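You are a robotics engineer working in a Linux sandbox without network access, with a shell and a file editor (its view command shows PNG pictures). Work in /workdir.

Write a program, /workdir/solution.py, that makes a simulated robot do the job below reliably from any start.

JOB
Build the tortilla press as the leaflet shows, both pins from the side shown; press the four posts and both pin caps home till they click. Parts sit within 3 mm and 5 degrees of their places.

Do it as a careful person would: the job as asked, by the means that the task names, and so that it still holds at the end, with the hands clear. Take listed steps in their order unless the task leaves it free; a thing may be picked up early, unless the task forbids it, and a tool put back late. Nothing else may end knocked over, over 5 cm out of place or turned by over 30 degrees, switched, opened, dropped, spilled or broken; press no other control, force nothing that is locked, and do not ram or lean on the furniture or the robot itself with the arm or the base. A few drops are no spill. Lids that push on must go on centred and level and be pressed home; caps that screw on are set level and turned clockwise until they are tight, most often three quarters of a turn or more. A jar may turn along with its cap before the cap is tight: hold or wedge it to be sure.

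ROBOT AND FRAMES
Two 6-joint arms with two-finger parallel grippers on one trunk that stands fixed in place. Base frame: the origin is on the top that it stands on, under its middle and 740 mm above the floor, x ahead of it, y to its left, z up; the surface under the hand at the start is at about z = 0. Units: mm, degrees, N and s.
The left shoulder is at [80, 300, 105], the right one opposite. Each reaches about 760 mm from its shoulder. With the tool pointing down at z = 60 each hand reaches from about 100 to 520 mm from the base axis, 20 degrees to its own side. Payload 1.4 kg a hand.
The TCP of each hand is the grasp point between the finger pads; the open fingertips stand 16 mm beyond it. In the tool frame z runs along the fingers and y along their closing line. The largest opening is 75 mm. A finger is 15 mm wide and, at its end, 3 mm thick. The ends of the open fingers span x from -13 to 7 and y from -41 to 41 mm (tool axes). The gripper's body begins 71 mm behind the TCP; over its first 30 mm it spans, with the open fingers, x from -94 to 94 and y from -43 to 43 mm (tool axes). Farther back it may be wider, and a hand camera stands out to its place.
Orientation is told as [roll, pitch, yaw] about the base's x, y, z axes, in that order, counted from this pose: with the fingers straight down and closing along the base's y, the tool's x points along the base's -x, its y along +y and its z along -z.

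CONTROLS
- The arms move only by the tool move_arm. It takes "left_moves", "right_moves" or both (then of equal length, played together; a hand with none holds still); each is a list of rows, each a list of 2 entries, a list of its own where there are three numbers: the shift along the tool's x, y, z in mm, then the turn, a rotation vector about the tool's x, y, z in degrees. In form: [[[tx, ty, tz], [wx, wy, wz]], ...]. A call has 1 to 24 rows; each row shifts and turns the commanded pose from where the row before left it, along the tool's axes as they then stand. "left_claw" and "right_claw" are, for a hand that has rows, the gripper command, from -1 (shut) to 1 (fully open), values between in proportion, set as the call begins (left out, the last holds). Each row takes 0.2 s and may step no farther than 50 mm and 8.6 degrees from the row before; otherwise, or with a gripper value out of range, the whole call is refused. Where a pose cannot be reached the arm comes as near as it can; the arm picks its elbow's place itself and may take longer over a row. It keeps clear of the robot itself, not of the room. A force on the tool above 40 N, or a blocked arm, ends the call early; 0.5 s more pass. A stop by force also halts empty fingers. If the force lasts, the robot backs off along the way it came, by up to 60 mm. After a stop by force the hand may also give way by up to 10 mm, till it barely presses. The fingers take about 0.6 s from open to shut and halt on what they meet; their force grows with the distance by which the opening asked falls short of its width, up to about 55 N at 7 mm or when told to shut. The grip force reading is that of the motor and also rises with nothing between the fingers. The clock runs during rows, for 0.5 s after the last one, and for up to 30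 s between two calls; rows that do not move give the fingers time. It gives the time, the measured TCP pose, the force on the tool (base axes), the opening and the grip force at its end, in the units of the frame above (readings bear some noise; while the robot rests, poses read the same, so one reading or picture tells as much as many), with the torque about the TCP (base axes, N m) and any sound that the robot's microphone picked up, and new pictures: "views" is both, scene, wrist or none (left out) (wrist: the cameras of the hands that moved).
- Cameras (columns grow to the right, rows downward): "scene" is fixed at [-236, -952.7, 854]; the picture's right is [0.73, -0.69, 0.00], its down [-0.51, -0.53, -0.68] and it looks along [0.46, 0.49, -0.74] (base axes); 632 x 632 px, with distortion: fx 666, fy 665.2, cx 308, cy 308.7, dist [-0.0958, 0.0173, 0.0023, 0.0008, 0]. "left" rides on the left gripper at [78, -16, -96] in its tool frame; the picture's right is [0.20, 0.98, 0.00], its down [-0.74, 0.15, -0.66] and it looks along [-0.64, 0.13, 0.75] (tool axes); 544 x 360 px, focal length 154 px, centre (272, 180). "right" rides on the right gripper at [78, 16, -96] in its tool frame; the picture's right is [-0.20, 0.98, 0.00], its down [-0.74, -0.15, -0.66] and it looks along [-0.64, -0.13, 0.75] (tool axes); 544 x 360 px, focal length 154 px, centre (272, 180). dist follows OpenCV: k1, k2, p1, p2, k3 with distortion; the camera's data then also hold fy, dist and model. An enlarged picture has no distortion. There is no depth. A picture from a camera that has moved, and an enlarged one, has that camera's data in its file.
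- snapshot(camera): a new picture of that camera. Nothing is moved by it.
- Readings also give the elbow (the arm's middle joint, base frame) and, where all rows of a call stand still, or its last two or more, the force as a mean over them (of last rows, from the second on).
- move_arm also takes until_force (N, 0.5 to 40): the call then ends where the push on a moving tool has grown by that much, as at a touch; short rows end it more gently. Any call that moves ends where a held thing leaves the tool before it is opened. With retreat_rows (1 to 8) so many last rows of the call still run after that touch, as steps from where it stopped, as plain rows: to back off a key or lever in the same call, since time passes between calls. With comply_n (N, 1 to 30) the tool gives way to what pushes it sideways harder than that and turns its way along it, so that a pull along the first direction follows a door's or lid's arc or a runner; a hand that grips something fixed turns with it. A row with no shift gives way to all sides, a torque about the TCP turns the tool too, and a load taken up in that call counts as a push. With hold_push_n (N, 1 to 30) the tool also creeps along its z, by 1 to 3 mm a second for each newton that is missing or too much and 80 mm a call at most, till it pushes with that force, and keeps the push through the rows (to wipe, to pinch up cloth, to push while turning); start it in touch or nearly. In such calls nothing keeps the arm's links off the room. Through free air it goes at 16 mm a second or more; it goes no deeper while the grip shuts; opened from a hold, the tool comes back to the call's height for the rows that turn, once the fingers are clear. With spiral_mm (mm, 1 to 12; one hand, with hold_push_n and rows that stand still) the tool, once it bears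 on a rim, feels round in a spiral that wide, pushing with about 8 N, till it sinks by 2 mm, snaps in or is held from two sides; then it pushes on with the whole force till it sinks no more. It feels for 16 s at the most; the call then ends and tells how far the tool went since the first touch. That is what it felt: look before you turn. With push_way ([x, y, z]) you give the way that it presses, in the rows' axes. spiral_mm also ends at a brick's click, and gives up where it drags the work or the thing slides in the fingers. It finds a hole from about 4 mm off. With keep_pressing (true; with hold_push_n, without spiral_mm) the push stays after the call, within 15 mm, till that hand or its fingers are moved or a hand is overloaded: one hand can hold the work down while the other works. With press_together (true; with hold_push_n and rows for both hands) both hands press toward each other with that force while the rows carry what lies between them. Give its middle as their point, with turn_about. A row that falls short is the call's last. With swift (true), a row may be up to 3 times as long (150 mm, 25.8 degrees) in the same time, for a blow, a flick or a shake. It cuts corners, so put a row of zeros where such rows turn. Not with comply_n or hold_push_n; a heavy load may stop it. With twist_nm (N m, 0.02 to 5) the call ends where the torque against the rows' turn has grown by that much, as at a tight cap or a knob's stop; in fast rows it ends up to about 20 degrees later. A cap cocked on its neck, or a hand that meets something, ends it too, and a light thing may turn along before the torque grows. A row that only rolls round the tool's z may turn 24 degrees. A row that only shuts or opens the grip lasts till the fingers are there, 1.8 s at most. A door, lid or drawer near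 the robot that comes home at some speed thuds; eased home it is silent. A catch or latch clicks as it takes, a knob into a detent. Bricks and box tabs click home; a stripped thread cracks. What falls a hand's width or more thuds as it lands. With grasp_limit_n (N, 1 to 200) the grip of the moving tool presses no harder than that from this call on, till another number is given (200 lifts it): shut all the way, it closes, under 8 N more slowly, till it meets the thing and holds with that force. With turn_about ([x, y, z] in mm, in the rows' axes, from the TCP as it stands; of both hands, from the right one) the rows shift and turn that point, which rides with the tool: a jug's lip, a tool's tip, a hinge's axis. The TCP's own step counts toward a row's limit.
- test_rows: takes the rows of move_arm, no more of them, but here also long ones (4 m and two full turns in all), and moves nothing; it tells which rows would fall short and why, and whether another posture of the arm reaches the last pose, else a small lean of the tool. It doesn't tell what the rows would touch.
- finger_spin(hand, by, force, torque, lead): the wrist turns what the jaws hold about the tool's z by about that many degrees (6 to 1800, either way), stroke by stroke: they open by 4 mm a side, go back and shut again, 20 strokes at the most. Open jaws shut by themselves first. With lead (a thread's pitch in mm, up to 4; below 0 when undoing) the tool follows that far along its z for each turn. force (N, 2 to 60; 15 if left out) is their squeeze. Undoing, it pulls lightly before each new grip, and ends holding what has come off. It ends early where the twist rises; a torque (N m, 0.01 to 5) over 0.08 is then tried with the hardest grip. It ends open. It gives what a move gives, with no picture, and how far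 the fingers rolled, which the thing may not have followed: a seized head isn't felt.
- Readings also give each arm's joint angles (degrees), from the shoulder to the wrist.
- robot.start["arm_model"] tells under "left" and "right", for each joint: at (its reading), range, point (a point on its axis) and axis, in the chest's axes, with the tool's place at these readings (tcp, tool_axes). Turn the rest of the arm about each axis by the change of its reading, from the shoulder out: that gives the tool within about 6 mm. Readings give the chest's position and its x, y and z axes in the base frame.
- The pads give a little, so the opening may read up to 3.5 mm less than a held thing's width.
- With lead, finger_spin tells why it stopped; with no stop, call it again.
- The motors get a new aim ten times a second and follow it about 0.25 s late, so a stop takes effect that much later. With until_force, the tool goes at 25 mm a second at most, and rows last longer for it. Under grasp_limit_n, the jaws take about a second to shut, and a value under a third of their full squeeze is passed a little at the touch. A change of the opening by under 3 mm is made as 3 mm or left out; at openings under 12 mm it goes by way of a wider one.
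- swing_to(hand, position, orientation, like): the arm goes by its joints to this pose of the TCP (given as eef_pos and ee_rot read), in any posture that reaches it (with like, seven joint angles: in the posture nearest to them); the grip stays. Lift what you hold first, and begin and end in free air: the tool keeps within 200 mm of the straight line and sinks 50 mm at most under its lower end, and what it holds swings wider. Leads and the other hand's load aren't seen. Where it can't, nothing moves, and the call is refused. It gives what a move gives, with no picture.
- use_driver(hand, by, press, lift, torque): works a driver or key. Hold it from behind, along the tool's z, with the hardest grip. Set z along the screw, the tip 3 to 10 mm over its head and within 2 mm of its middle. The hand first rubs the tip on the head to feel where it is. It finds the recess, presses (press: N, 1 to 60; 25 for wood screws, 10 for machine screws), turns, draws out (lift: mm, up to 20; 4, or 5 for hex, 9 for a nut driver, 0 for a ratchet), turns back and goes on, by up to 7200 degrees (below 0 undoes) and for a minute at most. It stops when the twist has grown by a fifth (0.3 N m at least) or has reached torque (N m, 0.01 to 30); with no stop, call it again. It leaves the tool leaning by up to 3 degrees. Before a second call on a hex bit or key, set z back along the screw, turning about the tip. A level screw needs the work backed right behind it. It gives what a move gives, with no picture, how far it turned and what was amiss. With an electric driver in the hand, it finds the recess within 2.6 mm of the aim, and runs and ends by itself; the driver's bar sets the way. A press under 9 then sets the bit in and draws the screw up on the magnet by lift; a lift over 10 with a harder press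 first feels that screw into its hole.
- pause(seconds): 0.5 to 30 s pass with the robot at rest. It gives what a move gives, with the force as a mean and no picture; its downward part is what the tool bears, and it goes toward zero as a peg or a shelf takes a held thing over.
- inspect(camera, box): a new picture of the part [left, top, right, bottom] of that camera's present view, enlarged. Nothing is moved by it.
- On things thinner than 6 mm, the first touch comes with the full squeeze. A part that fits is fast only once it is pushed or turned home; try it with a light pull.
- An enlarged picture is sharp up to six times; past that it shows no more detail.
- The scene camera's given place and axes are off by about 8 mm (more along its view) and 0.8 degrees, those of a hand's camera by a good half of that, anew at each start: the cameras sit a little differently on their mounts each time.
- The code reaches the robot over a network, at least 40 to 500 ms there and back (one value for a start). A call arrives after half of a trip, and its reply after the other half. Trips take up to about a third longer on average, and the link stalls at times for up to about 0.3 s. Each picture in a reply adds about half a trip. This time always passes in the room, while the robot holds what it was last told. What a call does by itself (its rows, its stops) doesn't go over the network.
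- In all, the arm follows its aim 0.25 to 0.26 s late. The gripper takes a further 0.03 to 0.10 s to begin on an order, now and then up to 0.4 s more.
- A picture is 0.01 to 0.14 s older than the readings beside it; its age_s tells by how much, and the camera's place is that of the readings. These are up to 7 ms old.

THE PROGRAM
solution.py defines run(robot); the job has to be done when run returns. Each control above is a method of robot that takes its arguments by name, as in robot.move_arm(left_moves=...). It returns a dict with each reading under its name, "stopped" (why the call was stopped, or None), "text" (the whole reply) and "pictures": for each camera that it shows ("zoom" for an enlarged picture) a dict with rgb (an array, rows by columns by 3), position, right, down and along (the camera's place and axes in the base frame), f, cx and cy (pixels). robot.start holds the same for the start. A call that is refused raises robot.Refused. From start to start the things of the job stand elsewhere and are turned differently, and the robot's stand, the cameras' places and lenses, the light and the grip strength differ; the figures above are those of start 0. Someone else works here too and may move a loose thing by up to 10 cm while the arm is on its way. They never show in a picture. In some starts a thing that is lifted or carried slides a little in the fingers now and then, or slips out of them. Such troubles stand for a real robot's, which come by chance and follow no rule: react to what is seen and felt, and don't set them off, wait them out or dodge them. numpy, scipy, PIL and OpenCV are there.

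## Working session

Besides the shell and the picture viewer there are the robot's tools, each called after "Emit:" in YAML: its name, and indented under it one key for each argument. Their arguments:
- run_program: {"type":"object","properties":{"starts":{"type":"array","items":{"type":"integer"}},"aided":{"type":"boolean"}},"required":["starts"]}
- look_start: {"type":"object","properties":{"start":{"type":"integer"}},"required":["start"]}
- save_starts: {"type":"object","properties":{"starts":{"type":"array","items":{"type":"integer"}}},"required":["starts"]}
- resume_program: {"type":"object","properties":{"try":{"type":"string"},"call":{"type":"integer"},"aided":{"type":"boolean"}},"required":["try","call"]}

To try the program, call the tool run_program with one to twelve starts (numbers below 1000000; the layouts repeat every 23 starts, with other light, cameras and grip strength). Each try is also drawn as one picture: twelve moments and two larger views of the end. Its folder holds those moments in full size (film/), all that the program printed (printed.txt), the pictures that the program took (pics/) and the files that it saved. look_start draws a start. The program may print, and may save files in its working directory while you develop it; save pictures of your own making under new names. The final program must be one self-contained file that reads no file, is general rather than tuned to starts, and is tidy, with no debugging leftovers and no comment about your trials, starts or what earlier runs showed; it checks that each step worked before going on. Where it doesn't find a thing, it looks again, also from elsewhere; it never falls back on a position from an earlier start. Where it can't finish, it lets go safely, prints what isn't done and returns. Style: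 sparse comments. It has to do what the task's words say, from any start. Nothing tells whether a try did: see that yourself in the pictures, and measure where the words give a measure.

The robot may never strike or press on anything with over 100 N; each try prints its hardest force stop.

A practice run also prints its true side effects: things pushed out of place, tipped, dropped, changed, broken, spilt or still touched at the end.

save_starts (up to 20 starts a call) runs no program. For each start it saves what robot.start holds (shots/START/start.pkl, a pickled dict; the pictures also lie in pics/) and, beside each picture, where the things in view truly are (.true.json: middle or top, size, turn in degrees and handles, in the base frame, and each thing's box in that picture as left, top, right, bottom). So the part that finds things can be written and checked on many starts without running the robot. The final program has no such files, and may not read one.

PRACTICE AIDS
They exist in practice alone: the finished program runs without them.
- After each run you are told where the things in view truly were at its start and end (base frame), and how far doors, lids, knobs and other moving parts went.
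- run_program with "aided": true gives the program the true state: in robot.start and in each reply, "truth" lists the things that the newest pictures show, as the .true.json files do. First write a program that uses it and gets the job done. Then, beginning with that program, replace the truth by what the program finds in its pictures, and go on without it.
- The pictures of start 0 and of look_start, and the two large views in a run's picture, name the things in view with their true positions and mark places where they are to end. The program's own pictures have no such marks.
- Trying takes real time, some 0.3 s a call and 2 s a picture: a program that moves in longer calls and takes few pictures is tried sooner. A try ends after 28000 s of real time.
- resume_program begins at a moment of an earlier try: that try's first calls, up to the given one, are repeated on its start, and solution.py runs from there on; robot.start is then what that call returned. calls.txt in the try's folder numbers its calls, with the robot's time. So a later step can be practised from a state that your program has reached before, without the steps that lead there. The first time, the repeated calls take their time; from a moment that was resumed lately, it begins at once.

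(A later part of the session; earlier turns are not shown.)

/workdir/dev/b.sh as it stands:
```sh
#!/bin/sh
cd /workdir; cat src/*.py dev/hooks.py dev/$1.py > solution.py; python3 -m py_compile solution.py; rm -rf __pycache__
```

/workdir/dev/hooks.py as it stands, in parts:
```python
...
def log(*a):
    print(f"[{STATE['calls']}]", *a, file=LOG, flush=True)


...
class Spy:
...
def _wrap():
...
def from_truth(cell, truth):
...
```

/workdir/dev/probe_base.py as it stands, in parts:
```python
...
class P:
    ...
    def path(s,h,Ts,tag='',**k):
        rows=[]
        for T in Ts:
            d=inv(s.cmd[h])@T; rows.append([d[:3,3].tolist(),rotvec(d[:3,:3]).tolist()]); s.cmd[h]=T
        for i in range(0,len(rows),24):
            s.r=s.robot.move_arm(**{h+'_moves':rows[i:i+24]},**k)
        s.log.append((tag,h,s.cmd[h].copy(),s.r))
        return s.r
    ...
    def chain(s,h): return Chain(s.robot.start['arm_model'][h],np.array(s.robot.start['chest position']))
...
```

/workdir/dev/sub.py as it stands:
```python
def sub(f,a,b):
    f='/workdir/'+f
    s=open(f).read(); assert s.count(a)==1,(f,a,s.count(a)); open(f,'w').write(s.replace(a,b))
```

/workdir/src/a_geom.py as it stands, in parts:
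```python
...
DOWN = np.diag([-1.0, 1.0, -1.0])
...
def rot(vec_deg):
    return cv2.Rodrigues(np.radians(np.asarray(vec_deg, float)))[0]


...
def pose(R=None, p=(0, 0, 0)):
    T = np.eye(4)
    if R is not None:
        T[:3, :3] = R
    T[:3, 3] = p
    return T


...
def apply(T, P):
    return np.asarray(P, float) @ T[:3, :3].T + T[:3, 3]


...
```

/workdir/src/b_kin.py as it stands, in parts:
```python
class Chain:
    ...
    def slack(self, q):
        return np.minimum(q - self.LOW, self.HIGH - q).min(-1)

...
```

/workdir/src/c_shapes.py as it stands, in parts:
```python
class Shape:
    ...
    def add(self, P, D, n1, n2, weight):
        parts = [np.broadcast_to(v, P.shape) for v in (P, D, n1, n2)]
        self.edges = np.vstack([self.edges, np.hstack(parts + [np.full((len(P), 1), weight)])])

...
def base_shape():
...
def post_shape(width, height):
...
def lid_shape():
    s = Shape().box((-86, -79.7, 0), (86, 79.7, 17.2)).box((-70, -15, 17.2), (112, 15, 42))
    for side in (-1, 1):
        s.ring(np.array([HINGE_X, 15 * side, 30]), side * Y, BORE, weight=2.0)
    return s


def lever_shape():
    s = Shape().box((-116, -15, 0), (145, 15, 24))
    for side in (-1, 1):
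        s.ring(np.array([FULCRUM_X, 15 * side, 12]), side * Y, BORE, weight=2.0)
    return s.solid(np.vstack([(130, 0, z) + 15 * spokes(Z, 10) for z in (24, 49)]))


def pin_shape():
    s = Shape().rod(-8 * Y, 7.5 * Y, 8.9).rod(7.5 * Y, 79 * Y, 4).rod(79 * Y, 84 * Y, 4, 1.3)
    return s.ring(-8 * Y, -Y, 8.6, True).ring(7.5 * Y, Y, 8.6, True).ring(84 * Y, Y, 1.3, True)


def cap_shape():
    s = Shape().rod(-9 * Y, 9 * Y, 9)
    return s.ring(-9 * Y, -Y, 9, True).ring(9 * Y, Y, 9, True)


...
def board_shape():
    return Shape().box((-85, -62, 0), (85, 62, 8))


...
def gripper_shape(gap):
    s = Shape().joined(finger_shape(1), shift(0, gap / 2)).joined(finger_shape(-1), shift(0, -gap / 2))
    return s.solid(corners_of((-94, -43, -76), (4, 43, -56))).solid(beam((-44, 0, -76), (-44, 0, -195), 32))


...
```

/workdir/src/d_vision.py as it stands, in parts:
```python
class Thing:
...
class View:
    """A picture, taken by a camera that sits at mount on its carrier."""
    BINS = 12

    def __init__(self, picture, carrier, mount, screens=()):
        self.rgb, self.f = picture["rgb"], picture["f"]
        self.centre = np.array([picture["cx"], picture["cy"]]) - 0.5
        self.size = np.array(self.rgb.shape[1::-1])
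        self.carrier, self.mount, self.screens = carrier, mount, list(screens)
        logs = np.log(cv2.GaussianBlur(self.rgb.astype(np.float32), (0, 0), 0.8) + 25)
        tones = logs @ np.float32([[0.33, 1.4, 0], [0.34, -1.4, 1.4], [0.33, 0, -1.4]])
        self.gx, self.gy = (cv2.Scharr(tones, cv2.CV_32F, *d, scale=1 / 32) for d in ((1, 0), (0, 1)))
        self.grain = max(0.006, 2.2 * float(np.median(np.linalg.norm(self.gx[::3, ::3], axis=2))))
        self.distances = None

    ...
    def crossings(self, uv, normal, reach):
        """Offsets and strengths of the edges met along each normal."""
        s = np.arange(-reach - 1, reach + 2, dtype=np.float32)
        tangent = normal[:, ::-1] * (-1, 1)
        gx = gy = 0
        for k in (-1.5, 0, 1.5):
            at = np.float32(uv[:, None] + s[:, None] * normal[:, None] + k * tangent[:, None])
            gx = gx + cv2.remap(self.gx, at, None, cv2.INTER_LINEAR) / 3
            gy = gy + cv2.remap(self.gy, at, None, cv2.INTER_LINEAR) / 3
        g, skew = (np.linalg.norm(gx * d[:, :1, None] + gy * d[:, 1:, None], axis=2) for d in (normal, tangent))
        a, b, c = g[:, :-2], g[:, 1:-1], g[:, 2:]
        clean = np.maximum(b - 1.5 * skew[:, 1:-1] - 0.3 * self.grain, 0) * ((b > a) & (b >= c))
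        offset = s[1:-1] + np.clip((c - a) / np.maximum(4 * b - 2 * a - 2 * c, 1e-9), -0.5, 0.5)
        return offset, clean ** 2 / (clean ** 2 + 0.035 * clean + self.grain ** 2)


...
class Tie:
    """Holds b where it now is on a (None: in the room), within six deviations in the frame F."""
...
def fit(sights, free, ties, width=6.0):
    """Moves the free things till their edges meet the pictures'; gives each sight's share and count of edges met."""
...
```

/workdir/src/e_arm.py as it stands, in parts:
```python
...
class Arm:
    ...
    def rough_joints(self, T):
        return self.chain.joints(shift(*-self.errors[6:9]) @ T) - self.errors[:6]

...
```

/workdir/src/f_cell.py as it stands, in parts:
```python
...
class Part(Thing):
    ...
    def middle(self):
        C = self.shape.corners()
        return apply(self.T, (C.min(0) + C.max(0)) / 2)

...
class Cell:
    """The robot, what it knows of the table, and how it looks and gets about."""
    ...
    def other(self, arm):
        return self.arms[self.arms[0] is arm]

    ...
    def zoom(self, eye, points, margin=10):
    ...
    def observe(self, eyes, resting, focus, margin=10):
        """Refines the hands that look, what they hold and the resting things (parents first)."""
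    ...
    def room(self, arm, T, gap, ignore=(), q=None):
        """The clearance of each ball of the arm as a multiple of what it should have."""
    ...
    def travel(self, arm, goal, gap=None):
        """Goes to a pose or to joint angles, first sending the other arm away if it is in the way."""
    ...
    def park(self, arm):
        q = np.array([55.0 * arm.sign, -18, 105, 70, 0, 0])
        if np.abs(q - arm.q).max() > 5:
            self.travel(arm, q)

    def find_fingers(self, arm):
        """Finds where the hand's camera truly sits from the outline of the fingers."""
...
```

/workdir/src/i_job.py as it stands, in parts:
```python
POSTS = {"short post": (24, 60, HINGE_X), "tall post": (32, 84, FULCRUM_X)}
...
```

```bash
cd /workdir/dev; cat dims.py; cat t2.py; sed -n 1,30p t3.py; python3 -c "
import pickle
L=pickle.load(open('/workdir/runs/007_start13/log.pkl','rb')); print(type(L),len(L)); print([ (l[0] if isinstance(l,(list,tuple)) else l.keys()) for l in L][:60])"
```

```text
from c import *
def report(sights,thr=0.2):
    acc={}
    for v,t in sights:
        s=v.samples(t,3)
        if len(s[0])<5: continue
        r,terms,tr,miss=edge_rows(v,t,s,2.5)
        J=terms[0][1][:,:3]
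        for p,d,j,rr in zip(s[0],s[1],J,r):
            k=np.abs(d).argmax()
            key=tuple('*' if a==k else round(float(p[a]),1) for a in range(3)) if abs(d[k])>.9999 else None
            if key: acc.setdefault(key,[]).append((j,rr))
    for k,a in sorted(acc.items(),key=str):
        if len(a)<15: continue
        J=np.array([x[0] for x in a]); r=np.array([x[1] for x in a]); H=J.T@J
        d=np.linalg.solve(H+np.eye(3)*.05*np.trace(H)+1e-9*np.eye(3),J.T@r)
        if np.abs(d).max()>thr: print('  ',k,d.round(2).tolist(),len(a))
def wrist_view(L,i):
    tag,h,c,r=L[i]
    p=r['pictures']['zoom']; R=rd(c,h); hand=Thing(T=R.copy()); scr=[]
    for sd in(-1,1):
        s=Shape(); s.solids=finger_solids(sd); scr.append((Thing('f',s,R@shift(0,sd*c[h+'_finger_gap']/2,0)),4))
    return View(p,hand,inv(R)@camera_pose(p),scr)
def locate(v,t,s=(6,6,6,3,3,3),s2=(2,2,0,0,0,1)):
    F=v.carrier.T@shift(-44,0,-166); tie=Tie(None,t,F,np.array(s)*3)
    t.T=search(v,t,[(t.T,np.array(s2)),(F,np.array(s))])
    return fit([(v,t)],[t],[tie],10)[0]
if __name__=='__main__':
    L=pickle.load(open('../runs/007_start13/log.pkl','rb'))
    ims=[]
    lying=lambda x,y,yaw,h: flat(x,y,yaw+90,8)@pose(rot(X*90))@shift(0,0,-h/2)
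    for n,sh,T,idx in [('base',base_shape(),flat(340,70,0),[5,44,46,52,56,58,86,129,131,133,135,141,145,147,149]),
        ('lid',lid_shape(),flat(290,314,88)@shift(-14.5),[152,154,156,158,162]),('lever',lever_shape(),flat(425,349,92)@shift(-116.5),[152,154,156,158,160,162]),
        ('board',board_shape(),flat(240,-265,5),[61,63,65]),('rack',rack_shape(),flat(255,-95,0),[67,69,71]),
        ('tall',post_shape(32,84),lying(139,40,-137+180,84),[73,75,77]),('short',post_shape(24,60),lying(126,-93,45+180,60),[79,81,83])]:
        S=[];Q=[]
        for i in idx:
            v=wrist_view(L,i); t=Thing(n,sh,T.copy()); Q.append(round(locate(v,t)[0],2)); S.append((v,t))
            if n!='base' and i in (152,154,160,162,63,65,69,73,75,77,79,81) and (n,i) not in(('lid',162),('lever',152),('lever',154)): ims.append(draw(v,[t]))
        print(n,Q); report(S)
    sheet(ims,4,'o.jpg',480)
from c import *
from scipy.optimize import least_squares
out=pickle.load(open('t1.pkl','rb'))
S=pickle.load(open('../shots/13/start.pkl','rb'))
def grav(ch,q):
    def U(q):
        b=ch.bones(q); T=ch.tool(q)
        return (1.3*(b[0,2]+b[1,2])/2+1.0*(b[1,2]+b[2,2])/2+0.45*b[3,2]+0.35*apply(T,(-44,0,-150))[2]+0.6*apply(T,(-40,0,-75))[2])*9.8e-3
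    return np.array([(U(q+d*.5)-U(q-d*.5))*57.3 for d in np.eye(6)])
for h in('right','left'):
    ch=Chain(S['arm_model'][h],np.array(S['chest position']))
    D=[o for o in out if o[1]==h and o[5][1]>100]; D=D[:2]+D[13:]
    Q=[ch.joints(o[2]) for o in D]; G=[grav(ch,q) for q in Q]
    for useg in (0,1):
        def res(x):
            r=[twist(inv(ch.tool(q+x[:6]-useg*x[12:18]*g)@nudge(x[6:12]))@o[3])/[1,1,1,.2,.2,.2] for o,q,g in zip(D,Q,G)]
            return np.concatenate(r+[x/[3,3,3,3,3,3,5,5,5,.4,.4,.4,1,1,1,2,2,2]])
        x=least_squares(res,np.zeros(18)).x
        print(h,useg,x[:12],x[12:].round(2).tolist(),'rms',(res(x)[:-18].reshape(-1,6).std(0)*[1,1,1,.2,.2,.2]).round(2).tolist())
print(G[0],G[-3])
from dims import *
L=pickle.load(open('../runs/007_start13/log.pkl','rb'))
Zs={s:pickle.load(open(f'../runs/005_start{s}/zooms.pkl','rb')) for s in(11,20)}
def post(w,h):
    def f(bev,bz,hole,r,seam,H):
        s = Shape().box((-w, -8, bz), (w, 8, H), under=0.4)
        foot = corners_of((bev - w, bev - 8, 0), (w - bev, 8 - bev, 0))[[0, 2, 6, 4]]
        for i in range(4): s.line(foot[i - 1], foot[i], -Z, unit(unit(foot[i - 1] + foot[i]) - Z))
        for side in (-1, 1):
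            s.ring(np.array([0, 8 * side, hole]), side * Y, r, weight=2.0)
        return s.solid(np.vstack([foot, corners_of((-w, -8, bz), (w, 8, bz))[::2]]))
    return f,dict(bev=2,bz=2,hole=h-14,r=4.6,seam=16,H=h)
def lid(a,b,hole,t,top,w,px,py,hz):
    s = Shape().box((-px, -py, 0), (px, py, t)).box((a, -w, t), (b, w, top))
    for side in (-1, 1): s.ring(np.array([hole, w * side, hz]), side * Y, 4.6, weight=2.0)
    return s
def lever(hole,t,w,hz):
    s = Shape().box((-14, -w, 0), (247, w, t))
    for side in (-1, 1): s.ring(np.array([hole, w * side, hz]), side * Y, 4.6, weight=2.0)
    return s
def pin(hd,r,tp,rt,R):
    s = Shape().rod(-8 * Y, hd * Y, R).rod(hd * Y, tp * Y, r).rod(tp * Y, 84 * Y, r, rt)
    return s.ring(-8 * Y, -Y, R, True).ring(hd * Y, Y, R, True).ring(84 * Y, Y, rt, True)
def base(hx,fx,py,cl,mx,my,mz,d,lx):
    s = Shape().box((-lx, -82, 26-d), (lx, 82, 26))
    for side in (-1, 1):
        s.patch(hx, side * py, 26, 24+cl, 16+cl, 2.0); s.patch(fx, side * py, 26, 32+cl, 16+cl, 2.0); s.patch(mx, side * my, 26+mz, 26, 32, 2.0)
    return s
lying=lambda x,y,yaw,h: flat(x,y,yaw+270,8)@pose(rot(X*90))@shift(0,0,-h/2)
jobs=[('short',*post(12,60),[(i,lying(126,-93,45,60)) for i in(79,81,83)]+[((20,5),lying(485,-395,-158,60))]),Traceback (most recent call last):
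  File "<string>", line 3, in <module>
    L=pickle.load(open('/workdir/runs/007_start13/log.pkl','rb')); print(type(L),len(L)); print([ (l[0] if isinstance(l,(list,tuple)) else l.keys()) for l in L][:60])
                  ~~~~^^^^^^^^^^^^^^^^^^^^^^^^^^^^^^^^^^^^^^^^^^
FileNotFoundError: [Errno 2] No such file or directory: '/workdir/runs/007_start13/log.pkl'
```

```bash
cd /workdir; find runs -name '*.pkl' | xargs ls -la; python3 - <<'EOF'
import sys; sys.path.insert(0,'dev')
from sub import sub
sub('src/d_vision.py','''        logs = np.log(cv2.GaussianBlur(self.rgb.astype(np.float32), (0, 0), 0.8) + 25)
        tones = logs @ np.float32([[0.33, 1.4, 0], [0.34, -1.4, 1.4], [0.33, 0, -1.4]])
        self.gx, self.gy = (cv2.Scharr(tones, cv2.CV_32F, *d, scale=1 / 32) for d in ((1, 0), (0, 1)))
''','''        light = cv2.GaussianBlur((self.rgb.astype(np.float32) + 25) ** self.GAMMA, (0, 0), 0.8)
        self.slopes = [cv2.Scharr(light, cv2.CV_32F, *d, scale=1 / 32 / self.GAMMA) for d in ((1, 0), (0, 1))]
        self.light = light
        self.gx, self.gy = (g / light @ self.TONES for g in self.slopes)
''')
sub('src/d_vision.py','''    BINS = 12
''','''    BINS, GAMMA = 12, 1.0
    TONES = np.float32([[0.33, 1.4, 0], [0.34, -1.4, 1.4], [0.33, 0, -1.4]])
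''')
sub('src/d_vision.py','''        gx = gy = 0
        for k in (-1.5, 0, 1.5):
            at = np.float32(uv[:, None] + s[:, None] * normal[:, None] + k * tangent[:, None])
            gx = gx + cv2.remap(self.gx, at, None, cv2.INTER_LINEAR) / 3
            gy = gy + cv2.remap(self.gy, at, None, cv2.INTER_LINEAR) / 3
        g, skew = (np.linalg.norm(gx * d[:, :1, None] + gy * d[:, 1:, None], axis=2) for d in (normal, tangent))
        a, b, c = g[:, :-2], g[:, 1:-1], g[:, 2:]
        clean = np.maximum(b - 1.5 * skew[:, 1:-1] - 0.3 * self.grain, 0) * ((b > a) & (b >= c))
''','''        lines = [np.float32(uv[:, None] + s[:, None] * normal[:, None] + k * tangent[:, None]) for k in (-1.5, 0, 1.5)]
        gx, gy, light = (sum(cv2.remap(m, at, None, cv2.INTER_LINEAR, None, cv2.BORDER_REPLICATE) for at in lines) for m in (*self.slopes, self.light))
        across, along = (gx * d[:, :1, None] + gy * d[:, 1:, None] for d in np.float32([normal, tangent]))
        g, contrast, skew = (np.linalg.norm(v @ self.TONES, axis=2) for v in (across, across / light, along / light))
        a, b, c = g[:, :-2], g[:, 1:-1], g[:, 2:]
        clean = np.maximum(contrast - 1.5 * skew - 0.3 * self.grain, 0)[:, 1:-1] * ((b > a) & (b >= c))
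''')
EOF
cat > dev/p6.py <<'EOF'
def run(robot):
    _wrap()
    cell = Cell(Spy(robot))
    from_truth(cell, robot.start['truth'])
    for arm in cell.arms: cell.find_fingers(arm)
    N = cell.named
    base = N('press base')[0]
    out = []
    def visit(thing, local, height, rolls, others=(), zooms=(12, 40, 110), tilt=0):
        for roll in rolls:
            p = apply(thing.T, local)
            best = None
            for arm in cell.arms:
                for d in (0, 20, -20, 40, -40):
                    R = rot(Z * (roll + d)) @ DOWN @ rot(Y * tilt)
                    T = pose(R, p + Z * height + R[:, 0] * 12)
                    q = arm.rough_joints(T)
                    c = arm.chain.slack(q)
                    if c > 3 and cell.room(arm, T, 75).min() > 1 and (best is None or min(c, 15) - abs(d) / 5 > best[0]): best = (min(c, 15) - abs(d) / 5, arm, T)
            if not best: print('skip', thing.name, roll); continue
            _, arm, T = best
            try:
                cell.park(cell.other(arm)); cell.travel(arm, T, 75)
                cell.observe([arm], [thing, *others], p[None], 100)
            except Trouble as e:
                print(e); continue
            for m in zooms:
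                v = cell.zoom(arm, p[None], m)
                out.append(dict(rgb=v.rgb, f=v.f, cx=v.centre[0] + .5, cy=v.centre[1] + .5, hand=arm.hand.T, mount=arm.mount, gap=arm.gap, m=m, at=len(out) // 3,
                                things=[(t.name, t.T) for t in (thing, *others)]))
    visit(base, (100, 0, 26), 35, (0, 100, -100), zooms=(25, 50, 150))
    visit(base, (-104, 0, 26), 35, (0, 100, -100), zooms=(25, 70, 150))
    for n in POSTS:
        p = max(N(n), key=lambda t: -np.linalg.norm(t.middle()[:2] - (300, -100)))
        visit(p, (0, 0, POSTS[n][1] / 2), 45, (0, 90, -90), zooms=(40, 70, 130))
    visit(N('press lid')[0], (80, 0, 30), 50, (0, 90, -90, 180), zooms=(35, 70, 160))
    visit(N('press lever')[0], (-100, 0, 20), 50, (0, 90, -90), zooms=(25, 70, 160))
    visit(N('press lever')[0], (125, 0, 40), 50, (0, 90, -90), zooms=(25, 70, 160))
    board = N('pin board')[0]
    rest = N('hinge pin') + N('pin cap')
    for t in rest: t.parent = board
    visit(board, (30, 0, 17), 45, (0, 90, -90, 180), rest, zooms=(35, 60, 110))
    pickle.dump(out, open('/workdir/dev/cal_%d.pkl' % round(base.T[1, 3]), 'wb'))
EOF
dev/b.sh p6
```

```text
-rw-r--r-- 1 agent agent 15584043 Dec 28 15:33 runs/005_start11/zooms.pkl
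-rw-r--r-- 1 agent agent 15584043 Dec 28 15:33 runs/005_start20/zooms.pkl
-rw-r--r-- 1 agent agent  9898681 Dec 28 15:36 runs/006_start22/log.pkl
-rw-r--r-- 1 agent agent  7149714 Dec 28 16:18 runs/008_start14/log.pkl
-rw-r--r-- 1 agent agent  7149731 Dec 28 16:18 runs/008_start21/log.pkl
-rw-r--r-- 1 agent agent   566524 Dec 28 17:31 runs/010_start13/tests.pkl
-rw-r--r-- 1 agent agent  3949959 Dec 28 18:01 runs/012_start13/cp_0054_insert_post.pkl
```

Emit:
run_program:
  starts: [13,9]
  aided: true

```text
start 13: the program ran to its end; ended at 214 s after 144 calls; force stops 0; side effects: none; picture: runs/014_start13/film.png
truly, at the start (base frame, mm): press base middle [340.0, 70.0, 14.0], turned -90.0 degrees; press lid middle [290.0, 314.0, 21.0], turned -2.0 degrees; press lever middle [425.0, 349.0, 25.0], turned 2.0 degrees; hinge pin middle [186.0, -273.0, 22.0], turned 5.0 degrees; hinge pin middle [240.0, -268.0, 22.0], turned 5.0 degrees; short post middle [155.0, 196.0, 8.0], turned -51.0 degrees; short post middle [126.0, -93.0, 8.0], turned 45.0 degrees; tall post middle [469.0, -247.0, 8.0], turned -49.0 degrees; tall post middle [139.0, 40.0, 8.0], turned -137.0 degrees; pin cap middle [290.0, -225.0, 17.0], turned -175.0 degrees; pin cap middle [295.0, -285.0, 17.0], turned -175.0 degrees; pin board middle [240.0, -265.0, 11.0], turned -85.0 degrees; cactus jelly jar middle [320.0, 495.0, 41.0], turned -90.0 degrees; post rack middle [255.0, -95.0, 10.0], turned -90.0 degrees; cactus jelly jar middle [210.0, 495.0, 41.0], turned -90.0 degrees; tortilla press leaflet middle [595.0, 33.0, 133.0], turned -89.0 degrees
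truly, at the end (base frame, mm): press base middle [340.0, 70.0, 14.0], turned -90.0 degrees; press lid middle [290.0, 314.0, 21.0], turned -2.0 degrees; press lever middle [425.0, 349.0, 25.0], turned 2.0 degrees; hinge pin middle [186.0, -273.0, 22.0], turned 5.0 degrees; hinge pin middle [240.0, -268.0, 22.0], turned 5.0 degrees; short post middle [155.0, 196.0, 8.0], turned -51.0 degrees; short post middle [126.0, -93.0, 8.0], turned 45.0 degrees; tall post middle [469.0, -247.0, 8.0], turned -49.0 degrees; tall post middle [139.0, 40.0, 8.0], turned -137.0 degrees; pin cap middle [290.0, -225.0, 17.0], turned -175.0 degrees; pin cap middle [295.0, -285.0, 17.0], turned -175.0 degrees; pin board middle [240.0, -265.0, 11.0], turned -85.0 degrees; cactus jelly jar middle [210.0, 495.0, 41.0], turned -90.0 degrees; post rack middle [255.0, -95.0, 10.0], turned -90.0 degrees; cactus jelly jar middle [320.0, 495.0, 41.0], turned -90.0 degrees; gift crate middle [347.0, 665.0, 20.0], turned -90.0 degrees
skip pin board 180

start 9: the program ran to its end; ended at 172 s after 129 calls; force stops 0; side effects: none; picture: runs/014_start9/film.png
truly, at the start (base frame, mm): press base middle [343.0, -10.0, 14.0], turned -89.0 degrees; press lid middle [265.0, 243.0, 21.0], turned 6.0 degrees; press lever middle [436.0, 264.0, 25.0], turned 5.0 degrees; hinge pin middle [156.0, -362.0, 22.0], turned -4.0 degrees; hinge pin middle [211.0, -365.0, 22.0], turned -4.0 degrees; short post middle [446.0, -213.0, 8.0], turned -118.0 degrees; short post middle [122.0, -121.0, 8.0], turned 44.0 degrees; tall post middle [154.0, 17.0, 8.0], turned 124.0 degrees; tall post middle [410.0, -145.0, 42.0], turned 145.0 degrees; pin cap middle [266.0, -330.0, 17.0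], turned 176.0 degrees; pin cap middle [262.0, -390.0, 17.0], turned 176.0 degrees; cactus jelly jar middle [320.0, 395.0, 41.0], turned -90.0 degrees; post rack middle [255.0, -195.0, 10.0], turned -90.0 degrees; cactus jelly jar middle [210.0, 395.0, 41.0], turned -90.0 degrees; pin board middle [211.0, -361.0, 11.0], turned -94.0 degrees; gift crate middle [347.0, 565.0, 20.0], turned -90.0 degrees
truly, at the end (base frame, mm): press base middle [343.0, -10.0, 14.0], turned -89.0 degrees; press lid middle [265.0, 243.0, 21.0], turned 6.0 degrees; press lever middle [436.0, 264.0, 25.0], turned 5.0 degrees; hinge pin middle [156.0, -362.0, 22.0], turned -4.0 degrees; hinge pin middle [211.0, -365.0, 22.0], turned -4.0 degrees; short post middle [422.0, -274.0, 8.0], turned -120.0 degrees; short post middle [122.0, -121.0, 8.0], turned 44.0 degrees; tall post middle [154.0, 17.0, 8.0], turned 124.0 degrees; tall post middle [363.0, -166.0, 8.0], turned -49.0 degrees; pin cap middle [266.0, -330.0, 17.0], turned 176.0 degrees; pin cap middle [262.0, -390.0, 17.0], turned 176.0 degrees; pin board middle [211.0, -361.0, 11.0], turned -94.0 degrees; post rack middle [255.0, -195.0, 10.0], turned -90.0 degrees; cactus jelly jar middle [210.0, 395.0, 41.0], turned -90.0 degrees; cactus jelly jar middle [320.0, 395.0, 41.0], turned -90.0 degrees; gift crate middle [347.0, 565.0, 20.0], turned -90.0 degrees
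skip press base 0
skip press base -100
skip press lid 180
skip pin board 180
```

```bash
cd /workdir/dev; ls -la cal*; python3 - <<'EOF'
import json
for s in range(23):
    seen=set(); out=[]
    for c in ['scene','left','right']:
        for t in json.load(open(f'/workdir/shots/{s}/pics/000_{c}.true.json'))['things']:
            k=(t['name'],tuple(t['centre']))
            if k in seen: continue
            seen.add(k)
            z={'short post':8,'tall post':8,'press base':14,'press lid':21,'press lever':25,'hinge pin':22,'pin cap':17}.get(t['name'])
            if z and (abs(t['centre'][2]-z)>1.1 or abs(t.get('tilt',0))>2 and 'post' not in t['name']): out.append({a:b for a,b in t.items() if a!='box'})
    if out: print(s,out)
print(t)
EOF
cat > cal1.py <<'EOF'
from c import *
SH={'press base': base_shape(), 'press lid': lid_shape(), 'press lever': lever_shape(), 'hinge pin': pin_shape(), 'pin cap': cap_shape(), 'pin board': board_shape(),'short post':post_shape(24,60),'tall post':post_shape(32,84)}
def mk(d):
    hand=Thing(T=d['hand'].copy(),shape=gripper_shape(d['gap'])); th=[Thing(n,SH[n],T.copy()) for n,T in d['things']]
    return View(d,hand,d['mount'],[(hand,1.5)]+[(t,.7) for t in th]),th
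if __name__=='__main__':
  for f in sorted(glob.glob('cal_*.pkl')):
    D=pickle.load(open(f,'rb'))
    for at in sorted({d['at'] for d in D}):
        G=[d for d in D if d['at']==at]
        if 'post' not in G[0]['things'][0][0] and 'board' not in G[0]['things'][0][0]: continue
        for j in ([0] if 'post' in G[0]['things'][0][0] else [3]):
          line=[]
          for g in (0.2,1.0,1.6,2.2):
            View.GAMMA=g; r=[]
            for d in G:
                v,th=mk(d); t=th[j]
                q=fit([(v,t)],[t],[Tie(None,t,t.T,(20,20,20,.3,.3,3) if j else (20,20,20,3,1,3))],3.0)
                r.append(np.linalg.norm(apply(t.T,(0,0,0 if j else 30))-v.T[:3,3]))
            line.append(np.r_[r[0],np.array(r[1:])-r[0]])
          print(f,t.name,[round(d['f']) for d in G],*line)
EOF
python3 cal1.py
```

```text
-rw-r--r-- 1 agent agent 38796118 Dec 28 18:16 cal_-10.pkl
-rw-r--r-- 1 agent agent 44086147 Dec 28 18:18 cal_70.pkl
0 [{'name': 'hinge pin', 'centre': [181.0, -699.0, 22.0], 'size': [18.0, 18.0, 92.0], 'yaw': 0.0, 'tilt': 90, 'foot_top_z': [12.0, 32.0]}, {'name': 'hinge pin', 'centre': [236.0, -699.0, 22.0], 'size': [18.0, 18.0, 92.0], 'yaw': 0.0, 'tilt': 90, 'foot_top_z': [12.0, 32.0]}, {'name': 'pin cap', 'centre': [288.0, -660.0, 17.0], 'size': [18.0, 18.0, 18.0], 'yaw': -180.0, 'tilt': 90, 'foot_top_z': [6.0, 27.0]}, {'name': 'pin cap', 'centre': [288.0, -720.0, 17.0], 'size': [18.0, 18.0, 18.0], 'yaw': -180.0, 'tilt': 90, 'foot_top_z': [6.0, 27.0]}]
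1 [{'name': 'hinge pin', 'centre': [200.0, -365.0, 22.0], 'size': [18.0, 18.0, 92.0], 'yaw': 11.0, 'tilt': 90, 'foot_top_z': [12.0, 32.0]}, {'name': 'hinge pin', 'centre': [253.0, -354.0, 22.0], 'size': [18.0, 18.0, 92.0], 'yaw': 11.0, 'tilt': 90, 'foot_top_z': [12.0, 32.0]}, {'name': 'pin cap', 'centre': [297.0, -305.0, 17.0], 'size': [18.0, 18.0, 18.0], 'yaw': -169.0, 'tilt': 90, 'foot_top_z': [6.0, 27.0]}, {'name': 'pin cap', 'centre': [309.0, -364.0, 17.0], 'size': [18.0, 18.0, 18.0], 'yaw': -169.0, 'tilt': 90, 'foot_top_z': [6.0, 27.0]}]
2 [{'name': 'hinge pin', 'centre': [245.0, -544.0, 22.0], 'size': [18.0, 18.0, 92.0], 'yaw': -6.0, 'tilt': 90, 'foot_top_z': [12.0, 32.0]}, {'name': 'hinge pin', 'centre': [300.0, -549.0, 22.0], 'size': [18.0, 18.0, 92.0], 'yaw': -6.0, 'tilt': 90, 'foot_top_z': [12.0, 32.0]}, {'name': 'pin cap', 'centre': [356.0, -516.0, 17.0], 'size': [18.0, 18.0, 18.0], 'yaw': 174.0, 'tilt': 90, 'foot_top_z': [6.0, 27.0]}, {'name': 'pin cap', 'centre': [350.0, -576.0, 17.0], 'size': [18.0, 18.0, 18.0], 'yaw': 174.0, 'tilt': 90, 'foot_top_z': [6.0, 27.0]}]
3 [{'name': 'hinge pin', 'centre': [315.0, -247.0, 22.0], 'size': [18.0, 18.0, 92.0], 'yaw': -11.0, 'tilt': 90, 'foot_top_z': [12.0, 32.0]}, {'name': 'hinge pin', 'centre': [369.0, -258.0, 22.0], 'size': [18.0, 18.0, 92.0], 'yaw': -11.0, 'tilt': 90, 'foot_top_z': [12.0, 32.0]}, {'name': 'pin cap', 'centre': [428.0, -230.0, 17.0], 'size': [18.0, 18.0, 18.0], 'yaw': 169.0, 'tilt': 90, 'foot_top_z': [6.0, 27.0]}, {'name': 'pin cap', 'centre': [416.0, -289.0, 17.0], 'size': [18.0, 18.0, 18.0], 'yaw': 169.0, 'tilt': 90, 'foot_top_z': [6.0, 27.0]}]
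4 [{'name': 'hinge pin', 'centre': [239.0, -266.0, 22.0], 'size': [18.0, 18.0, 92.0], 'yaw': 0.0, 'tilt': 90, 'foot_top_z': [12.0, 32.0]}, {'name': 'hinge pin', 'centre': [294.0, -266.0, 22.0], 'size': [18.0, 18.0, 92.0], 'yaw': 0.0, 'tilt': 90, 'foot_top_z': [12.0, 32.0]}, {'name': 'pin cap', 'centre': [346.0, -227.0, 17.0], 'size': [18.0, 18.0, 18.0], 'yaw': -180.0, 'tilt': 90, 'foot_top_z': [6.0, 27.0]}, {'name': 'pin cap', 'centre': [346.0, -287.0, 17.0], 'size': [18.0, 18.0, 18.0], 'yaw': -180.0, 'tilt': 90, 'foot_top_z': [6.0, 27.0]}]
5 [{'name': 'hinge pin', 'centre': [223.0, -242.0, 22.0], 'size': [18.0, 18.0, 92.0], 'yaw': -6.0, 'tilt': 90, 'foot_top_z': [12.0, 32.0]}, {'name': 'hinge pin', 'centre': [278.0, -247.0, 22.0], 'size': [18.0, 18.0, 92.0], 'yaw': -6.0, 'tilt': 90, 'foot_top_z': [12.0, 32.0]}, {'name': 'pin cap', 'centre': [334.0, -214.0, 17.0], 'size': [18.0, 18.0, 18.0], 'yaw': 174.0, 'tilt': 90, 'foot_top_z': [6.0, 27.0]}, {'name': 'pin cap', 'centre': [328.0, -274.0, 17.0], 'size': [18.0, 18.0, 18.0], 'yaw': 174.0, 'tilt': 90, 'foot_top_z': [6.0, 27.0]}]
6 [{'name': 'hinge pin', 'centre': [221.0, -656.0, 22.0], 'size': [18.0, 18.0, 92.0], 'yaw': 2.0, 'tilt': 90, 'foot_top_z': [12.0, 32.0]}, {'name': 'hinge pin', 'centre': [276.0, -654.0, 22.0], 'size': [18.0, 18.0, 92.0], 'yaw': 2.0, 'tilt': 90, 'foot_top_z': [12.0, 32.0]}, {'name': 'pin cap', 'centre': [328.0, -613.0, 17.0], 'size': [18.0, 18.0, 18.0], 'yaw': -178.0, 'tilt': 90, 'foot_top_z': [6.0, 27.0]}, {'name': 'pin cap', 'centre': [330.0, -673.0, 17.0], 'size': [18.0, 18.0, 18.0], 'yaw': -178.0, 'tilt': 90, 'foot_top_z': [6.0, 27.0]}]
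7 [{'name': 'hinge pin', 'centre': [230.0, -301.0, 22.0], 'size': [18.0, 18.0, 92.0], 'yaw': -6.0, 'tilt': 90, 'foot_top_z': [12.0, 32.0]}, {'name': 'hinge pin', 'centre': [284.0, -306.0, 22.0], 'size': [18.0, 18.0, 92.0], 'yaw': -6.0, 'tilt': 90, 'foot_top_z': [12.0, 32.0]}, {'name': 'pin cap', 'centre': [341.0, -272.0, 17.0], 'size': [18.0, 18.0, 18.0], 'yaw': 175.0, 'tilt': 90, 'foot_top_z': [6.0, 27.0]}, {'name': 'pin cap', 'centre': [335.0, -332.0, 17.0], 'size': [18.0, 18.0, 18.0], 'yaw': 175.0, 'tilt': 90, 'foot_top_z': [6.0, 27.0]}]
8 [{'name': 'hinge pin', 'centre': [231.0, -549.0, 22.0], 'size': [18.0, 18.0, 92.0], 'yaw': 0.0, 'tilt': 90, 'foot_top_z': [12.0, 32.0]}, {'name': 'hinge pin', 'centre': [286.0, -549.0, 22.0], 'size': [18.0, 18.0, 92.0], 'yaw': 0.0, 'tilt': 90, 'foot_top_z': [12.0, 32.0]}, {'name': 'pin cap', 'centre': [338.0, -510.0, 17.0], 'size': [18.0, 18.0, 18.0], 'yaw': -180.0, 'tilt': 90, 'foot_top_z': [6.0, 27.0]}, {'name': 'pin cap', 'centre': [338.0, -570.0, 17.0], 'size': [18.0, 18.0, 18.0], 'yaw': -180.0, 'tilt': 90, 'foot_top_z': [6.0, 27.0]}]
9 [{'name': 'hinge pin', 'centre': [156.0, -362.0, 22.0], 'size': [18.0, 18.0, 92.0], 'yaw': -4.0, 'tilt': 90, 'foot_top_z': [12.0, 32.0]}, {'name': 'hinge pin', 'centre': [211.0, -365.0, 22.0], 'size': [18.0, 18.0, 92.0], 'yaw': -4.0, 'tilt': 90, 'foot_top_z': [12.0, 32.0]}, {'name': 'tall post', 'centre': [410.0, -145.0, 42.0], 'size': [16.0, 32.0, 84.0], 'yaw': 145.0, 'tilt': 0, 'foot_top_z': [0.0, 84.0]}, {'name': 'pin cap', 'centre': [266.0, -330.0, 17.0], 'size': [18.0, 18.0, 18.0], 'yaw': 176.0, 'tilt': 90, 'foot_top_z': [6.0, 27.0]}, {'name': 'pin cap', 'centre': [262.0, -390.0, 17.0], 'size': [18.0, 18.0, 18.0], 'yaw': 176.0, 'tilt': 90, 'foot_top_z': [6.0, 27.0]}]
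10 [{'name': 'hinge pin', 'centre': [245.0, -260.0, 22.0], 'size': [18.0, 18.0, 92.0], 'yaw': 1.0, 'tilt': 90, 'foot_top_z': [12.0, 32.0]}, {'name': 'hinge pin', 'centre': [300.0, -259.0, 22.0], 'size': [18.0, 18.0, 92.0], 'yaw': 1.0, 'tilt': 90, 'foot_top_z': [12.0, 32.0]}, {'name': 'pin cap', 'centre': [352.0, -220.0, 17.0], 'size': [18.0, 18.0, 18.0], 'yaw': -179.0, 'tilt': 90, 'foot_top_z': [6.0, 27.0]}, {'name': 'pin cap', 'centre': [353.0, -280.0, 17.0], 'size': [18.0, 18.0, 18.0], 'yaw': -179.0, 'tilt': 90, 'foot_top_z': [6.0, 27.0]}]
11 [{'name': 'hinge pin', 'centre': [203.0, -237.0, 22.0], 'size': [18.0, 18.0, 92.0], 'yaw': 0.0, 'tilt': 90, 'foot_top_z': [12.0, 32.0]}, {'name': 'hinge pin', 'centre': [258.0, -238.0, 22.0], 'size': [18.0, 18.0, 92.0], 'yaw': 0.0, 'tilt': 90, 'foot_top_z': [12.0, 32.0]}, {'name': 'pin cap', 'centre': [311.0, -199.0, 17.0], 'size': [18.0, 18.0, 18.0], 'yaw': 180.0, 'tilt': 90, 'foot_top_z': [6.0, 27.0]}, {'name': 'pin cap', 'centre': [310.0, -259.0, 17.0], 'size': [18.0, 18.0, 18.0], 'yaw': 180.0, 'tilt': 90, 'foot_top_z': [6.0, 27.0]}]
12 [{'name': 'hinge pin', 'centre': [323.0, -671.0, 22.0], 'size': [18.0, 18.0, 92.0], 'yaw': 3.0, 'tilt': 90, 'foot_top_z': [12.0, 32.0]}, {'name': 'hinge pin', 'centre': [378.0, -668.0, 22.0], 'size': [18.0, 18.0, 92.0], 'yaw': 3.0, 'tilt': 90, 'foot_top_z': [12.0, 32.0]}, {'name': 'pin cap', 'centre': [428.0, -627.0, 17.0], 'size': [18.0, 18.0, 18.0], 'yaw': -177.0, 'tilt': 90, 'foot_top_z': [6.0, 27.0]}, {'name': 'pin cap', 'centre': [431.0, -687.0, 17.0], 'size': [18.0, 18.0, 18.0], 'yaw': -177.0, 'tilt': 90, 'foot_top_z': [6.0, 27.0]}]
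13 [{'name': 'hinge pin', 'centre': [186.0, -273.0, 22.0], 'size': [18.0, 18.0, 92.0], 'yaw': 5.0, 'tilt': 90, 'foot_top_z': [12.0, 32.0]}, {'name': 'hinge pin', 'centre': [240.0, -268.0, 22.0], 'size': [18.0, 18.0, 92.0], 'yaw': 5.0, 'tilt': 90, 'foot_top_z': [12.0, 32.0]}, {'name': 'pin cap', 'centre': [290.0, -225.0, 17.0], 'size': [18.0, 18.0, 18.0], 'yaw': -175.0, 'tilt': 90, 'foot_top_z': [6.0, 27.0]}, {'name': 'pin cap', 'centre': [295.0, -285.0, 17.0], 'size': [18.0, 18.0, 18.0], 'yaw': -175.0, 'tilt': 90, 'foot_top_z': [6.0, 27.0]}]
14 [{'name': 'hinge pin', 'centre': [199.0, -368.0, 22.0], 'size': [18.0, 18.0, 92.0], 'yaw': 2.0, 'tilt': 90, 'foot_top_z': [12.0, 32.0]}, {'name': 'hinge pin', 'centre': [254.0, -365.0, 22.0], 'size': [18.0, 18.0, 92.0], 'yaw': 2.0, 'tilt': 90, 'foot_top_z': [12.0, 32.0]}, {'name': 'pin cap', 'centre': [305.0, -324.0, 17.0], 'size': [18.0, 18.0, 18.0], 'yaw': -178.0, 'tilt': 90, 'foot_top_z': [6.0, 27.0]}, {'name': 'pin cap', 'centre': [308.0, -384.0, 17.0], 'size': [18.0, 18.0, 18.0], 'yaw': -178.0, 'tilt': 90, 'foot_top_z': [6.0, 27.0]}]
15 [{'name': 'hinge pin', 'centre': [201.0, -456.0, 22.0], 'size': [18.0, 18.0, 92.0], 'yaw': 7.0, 'tilt': 90, 'foot_top_z': [12.0, 32.0]}, {'name': 'hinge pin', 'centre': [256.0, -449.0, 22.0], 'size': [18.0, 18.0, 92.0], 'yaw': 7.0, 'tilt': 90, 'foot_top_z': [12.0, 32.0]}, {'name': 'pin cap', 'centre': [303.0, -404.0, 17.0], 'size': [18.0, 18.0, 18.0], 'yaw': -172.0, 'tilt': 90, 'foot_top_z': [6.0, 27.0]}, {'name': 'pin cap', 'centre': [311.0, -463.0, 17.0], 'size': [18.0, 18.0, 18.0], 'yaw': -172.0, 'tilt': 90, 'foot_top_z': [6.0, 27.0]}]
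16 [{'name': 'hinge pin', 'centre': [246.0, -254.0, 22.0], 'size': [18.0, 18.0, 92.0], 'yaw': 1.0, 'tilt': 90, 'foot_top_z': [12.0, 32.0]}, {'name': 'hinge pin', 'centre': [301.0, -253.0, 22.0], 'size': [18.0, 18.0, 92.0], 'yaw': 1.0, 'tilt': 90, 'foot_top_z': [12.0, 32.0]}, {'name': 'pin cap', 'centre': [353.0, -213.0, 17.0], 'size': [18.0, 18.0, 18.0], 'yaw': -179.0, 'tilt': 90, 'foot_top_z': [6.0, 27.0]}, {'name': 'pin cap', 'centre': [354.0, -273.0, 17.0], 'size': [18.0, 18.0, 18.0], 'yaw': -179.0, 'tilt': 90, 'foot_top_z': [6.0, 27.0]}]
17 [{'name': 'hinge pin', 'centre': [182.0, -296.0, 22.0], 'size': [18.0, 18.0, 92.0], 'yaw': 5.0, 'tilt': 90, 'foot_top_z': [12.0, 32.0]}, {'name': 'hinge pin', 'centre': [237.0, -291.0, 22.0], 'size': [18.0, 18.0, 92.0], 'yaw': 5.0, 'tilt': 90, 'foot_top_z': [12.0, 32.0]}, {'name': 'pin cap', 'centre': [286.0, -247.0, 17.0], 'size': [18.0, 18.0, 18.0], 'yaw': -175.0, 'tilt': 90, 'foot_top_z': [6.0, 27.0]}, {'name': 'pin cap', 'centre': [291.0, -307.0, 17.0], 'size': [18.0, 18.0, 18.0], 'yaw': -175.0, 'tilt': 90, 'foot_top_z': [6.0, 27.0]}]
18 [{'name': 'hinge pin', 'centre': [233.0, -554.0, 22.0], 'size': [18.0, 18.0, 92.0], 'yaw': 0.0, 'tilt': 90, 'foot_top_z': [12.0, 32.0]}, {'name': 'hinge pin', 'centre': [288.0, -554.0, 22.0], 'size': [18.0, 18.0, 92.0], 'yaw': 0.0, 'tilt': 90, 'foot_top_z': [12.0, 32.0]}, {'name': 'pin cap', 'centre': [341.0, -515.0, 17.0], 'size': [18.0, 18.0, 18.0], 'yaw': 180.0, 'tilt': 90, 'foot_top_z': [6.0, 27.0]}, {'name': 'pin cap', 'centre': [341.0, -575.0, 17.0], 'size': [18.0, 18.0, 18.0], 'yaw': 180.0, 'tilt': 90, 'foot_top_z': [6.0, 27.0]}]
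19 [{'name': 'hinge pin', 'centre': [201.0, -354.0, 22.0], 'size': [18.0, 18.0, 92.0], 'yaw': 6.0, 'tilt': 90, 'foot_top_z': [12.0, 32.0]}, {'name': 'hinge pin', 'centre': [256.0, -349.0, 22.0], 'size': [18.0, 18.0, 92.0], 'yaw': 6.0, 'tilt': 90, 'foot_top_z': [12.0, 32.0]}, {'name': 'pin cap', 'centre': [304.0, -305.0, 17.0], 'size': [18.0, 18.0, 18.0], 'yaw': -174.0, 'tilt': 90, 'foot_top_z': [6.0, 27.0]}, {'name': 'pin cap', 'centre': [310.0, -365.0, 17.0], 'size': [18.0, 18.0, 18.0], 'yaw': -174.0, 'tilt': 90, 'foot_top_z': [6.0, 27.0]}]
20 [{'name': 'hinge pin', 'centre': [218.0, -439.0, 22.0], 'size': [18.0, 18.0, 92.0], 'yaw': -5.0, 'tilt': 90, 'foot_top_z': [12.0, 32.0]}, {'name': 'hinge pin', 'centre': [273.0, -444.0, 22.0], 'size': [18.0, 18.0, 92.0], 'yaw': -5.0, 'tilt': 90, 'foot_top_z': [12.0, 32.0]}, {'name': 'pin cap', 'centre': [329.0, -410.0, 17.0], 'size': [18.0, 18.0, 18.0], 'yaw': 175.0, 'tilt': 90, 'foot_top_z': [6.0, 27.0]}, {'name': 'pin cap', 'centre': [324.0, -469.0, 17.0], 'size': [18.0, 18.0, 18.0], 'yaw': 175.0, 'tilt': 90, 'foot_top_z': [6.0, 27.0]}]
21 [{'name': 'hinge pin', 'centre': [233.0, -260.0, 22.0], 'size': [18.0, 18.0, 92.0], 'yaw': -3.0, 'tilt': 90, 'foot_top_z': [12.0, 32.0]}, {'name': 'hinge pin', 'centre': [288.0, -262.0, 22.0], 'size': [18.0, 18.0, 92.0], 'yaw': -3.0, 'tilt': 90, 'foot_top_z': [12.0, 32.0]}, {'name': 'pin cap', 'centre': [342.0, -225.0, 17.0], 'size': [18.0, 18.0, 18.0], 'yaw': 178.0, 'tilt': 90, 'foot_top_z': [6.0, 27.0]}, {'name': 'pin cap', 'centre': [340.0, -285.0, 17.0], 'size': [18.0, 18.0, 18.0], 'yaw': 178.0, 'tilt': 90, 'foot_top_z': [6.0, 27.0]}]
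22 [{'name': 'hinge pin', 'centre': [293.0, -299.0, 22.0], 'size': [18.0, 18.0, 92.0], 'yaw': 0.0, 'tilt': 90, 'foot_top_z': [12.0, 32.0]}, {'name': 'hinge pin', 'centre': [348.0, -298.0, 22.0], 'size': [18.0, 18.0, 92.0], 'yaw': 0.0, 'tilt': 90, 'foot_top_z': [12.0, 32.0]}, {'name': 'tall post', 'centre': [231.0, -351.0, 12.0], 'size': [16.0, 32.0, 84.0], 'yaw': -128.0, 'tilt': 90, 'foot_top_z': [0.0, 24.0]}, {'name': 'pin cap', 'centre': [400.0, -259.0, 17.0], 'size': [18.0, 18.0, 18.0], 'yaw': -180.0, 'tilt': 90, 'foot_top_z': [6.0, 27.0]}, {'name': 'pin cap', 'centre': [401.0, -319.0, 17.0], 'size': [18.0, 18.0, 18.0], 'yaw': -180.0, 'tilt': 90, 'foot_top_z': [6.0, 27.0]}]
{'name': 'tortilla press leaflet', 'centre': [602.0, 53.0, 133.0], 'size': [420.0, 193.0, 265.0], 'yaw': -87.0, 'tilt': 0, 'foot_top_z': [0.0, 265.0], 'box': [348, 137, 544, 360]}
cal_-10.pkl short post [783, 445, 241] [176.    0.5   1.6] [175.8   0.3   0.7] [175.7   0.1   0.1] [175.6  -0.   -0.4]
cal_-10.pkl short post [757, 431, 233] [169.4   0.3   1.3] [169.2   0.1   0.7] [169.1  -0.    0.3] [168.9  -0.1  -0.2]
cal_-10.pkl short post [752, 431, 232] [169.    0.2   0.7] [168.9   0.1   0.5] [168.8   0.1   0.3] [168.7   0.    0.1]
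cal_-10.pkl tall post [757, 431, 234] [153.6  -0.5  -0.6] [154.   -0.3  -0.1] [154.3  -0.1   0.3] [154.6   0.    0.5]
cal_-10.pkl tall post [762, 431, 234] [174.1   0.2   0.5] [173.9   0.2   0.1] [173.8   0.2  -0.1] [173.7   0.1  -0.1]
cal_-10.pkl tall post [762, 438, 235] [166.   -0.1   0.5] [166.1  -0.2   0.4] [166.2  -0.2   0.2] [166.2  -0.2  -0. ]
cal_-10.pkl pin cap [883, 515, 281] [193.1  -1.1  -0.1] [193.2  -2.2  -1.2] [192.7  -3.3  -1.5] [192.1  -3.7  -2.7]
cal_-10.pkl pin cap [849, 497, 272] [197.3   3.7   6.7] [197.2   2.5   4.7] [196.3   1.9   3.7] [195.7  -0.2   3. ]
cal_-10.pkl pin cap [866, 509, 277] [156.2  -7.2  -5.8] [143.5   4.6   6.1] [143.2   4.5   8.5] [155.2  -8.2  -3. ]
cal_70.pkl short post [783, 452, 243] [177.5   0.3   1. ] [177.3   0.1   0.4] [177.2  -0.    0.1] [177.1  -0.1  -0.2]
cal_70.pkl short post [771, 445, 239] [174.4   0.6   1.5] [174.2   0.3   0.7] [174.    0.    0.1] [173.8  -0.1  -0.4]
cal_70.pkl short post [757, 433, 234] [169.9   0.3   0.8] [169.8   0.2   0.5] [169.8   0.1   0.2] [169.7  -0.    0. ]
cal_70.pkl tall post [783, 447, 241] [170.6   0.1   0.5] [170.7   0.1   0.4] [170.8   0.1   0.4] [170.9   0.1   0.4]
cal_70.pkl tall post [783, 450, 242] [171.9   0.1   1.1] [171.8   0.    0.8] [171.8   0.    0.6] [171.8   0.1   0.5]
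cal_70.pkl tall post [793, 452, 244] [181.1   0.3   1. ] [180.9   0.4   0.8] [180.9   0.5   0.7] [180.9   0.5   0.7]
cal_70.pkl pin cap [883, 515, 281] [190.8   3.4   6.3] [190.1  -1.1   4.6] [190.2  -2.8   4. ] [189.5  -3.9  -0.7]
cal_70.pkl pin cap [883, 515, 281] [205.8   8.6   5.4] [204.9   7.6   5.2] [204.2   6.3   1.4] [203.6   3.2   1.7]
cal_70.pkl pin cap [883, 516, 282] [161.3 -12.3  -2.9] [160.8 -13.  -10.3] [160.3 -13.3 -10. ] [159.8  -2.7 -10.1]
```

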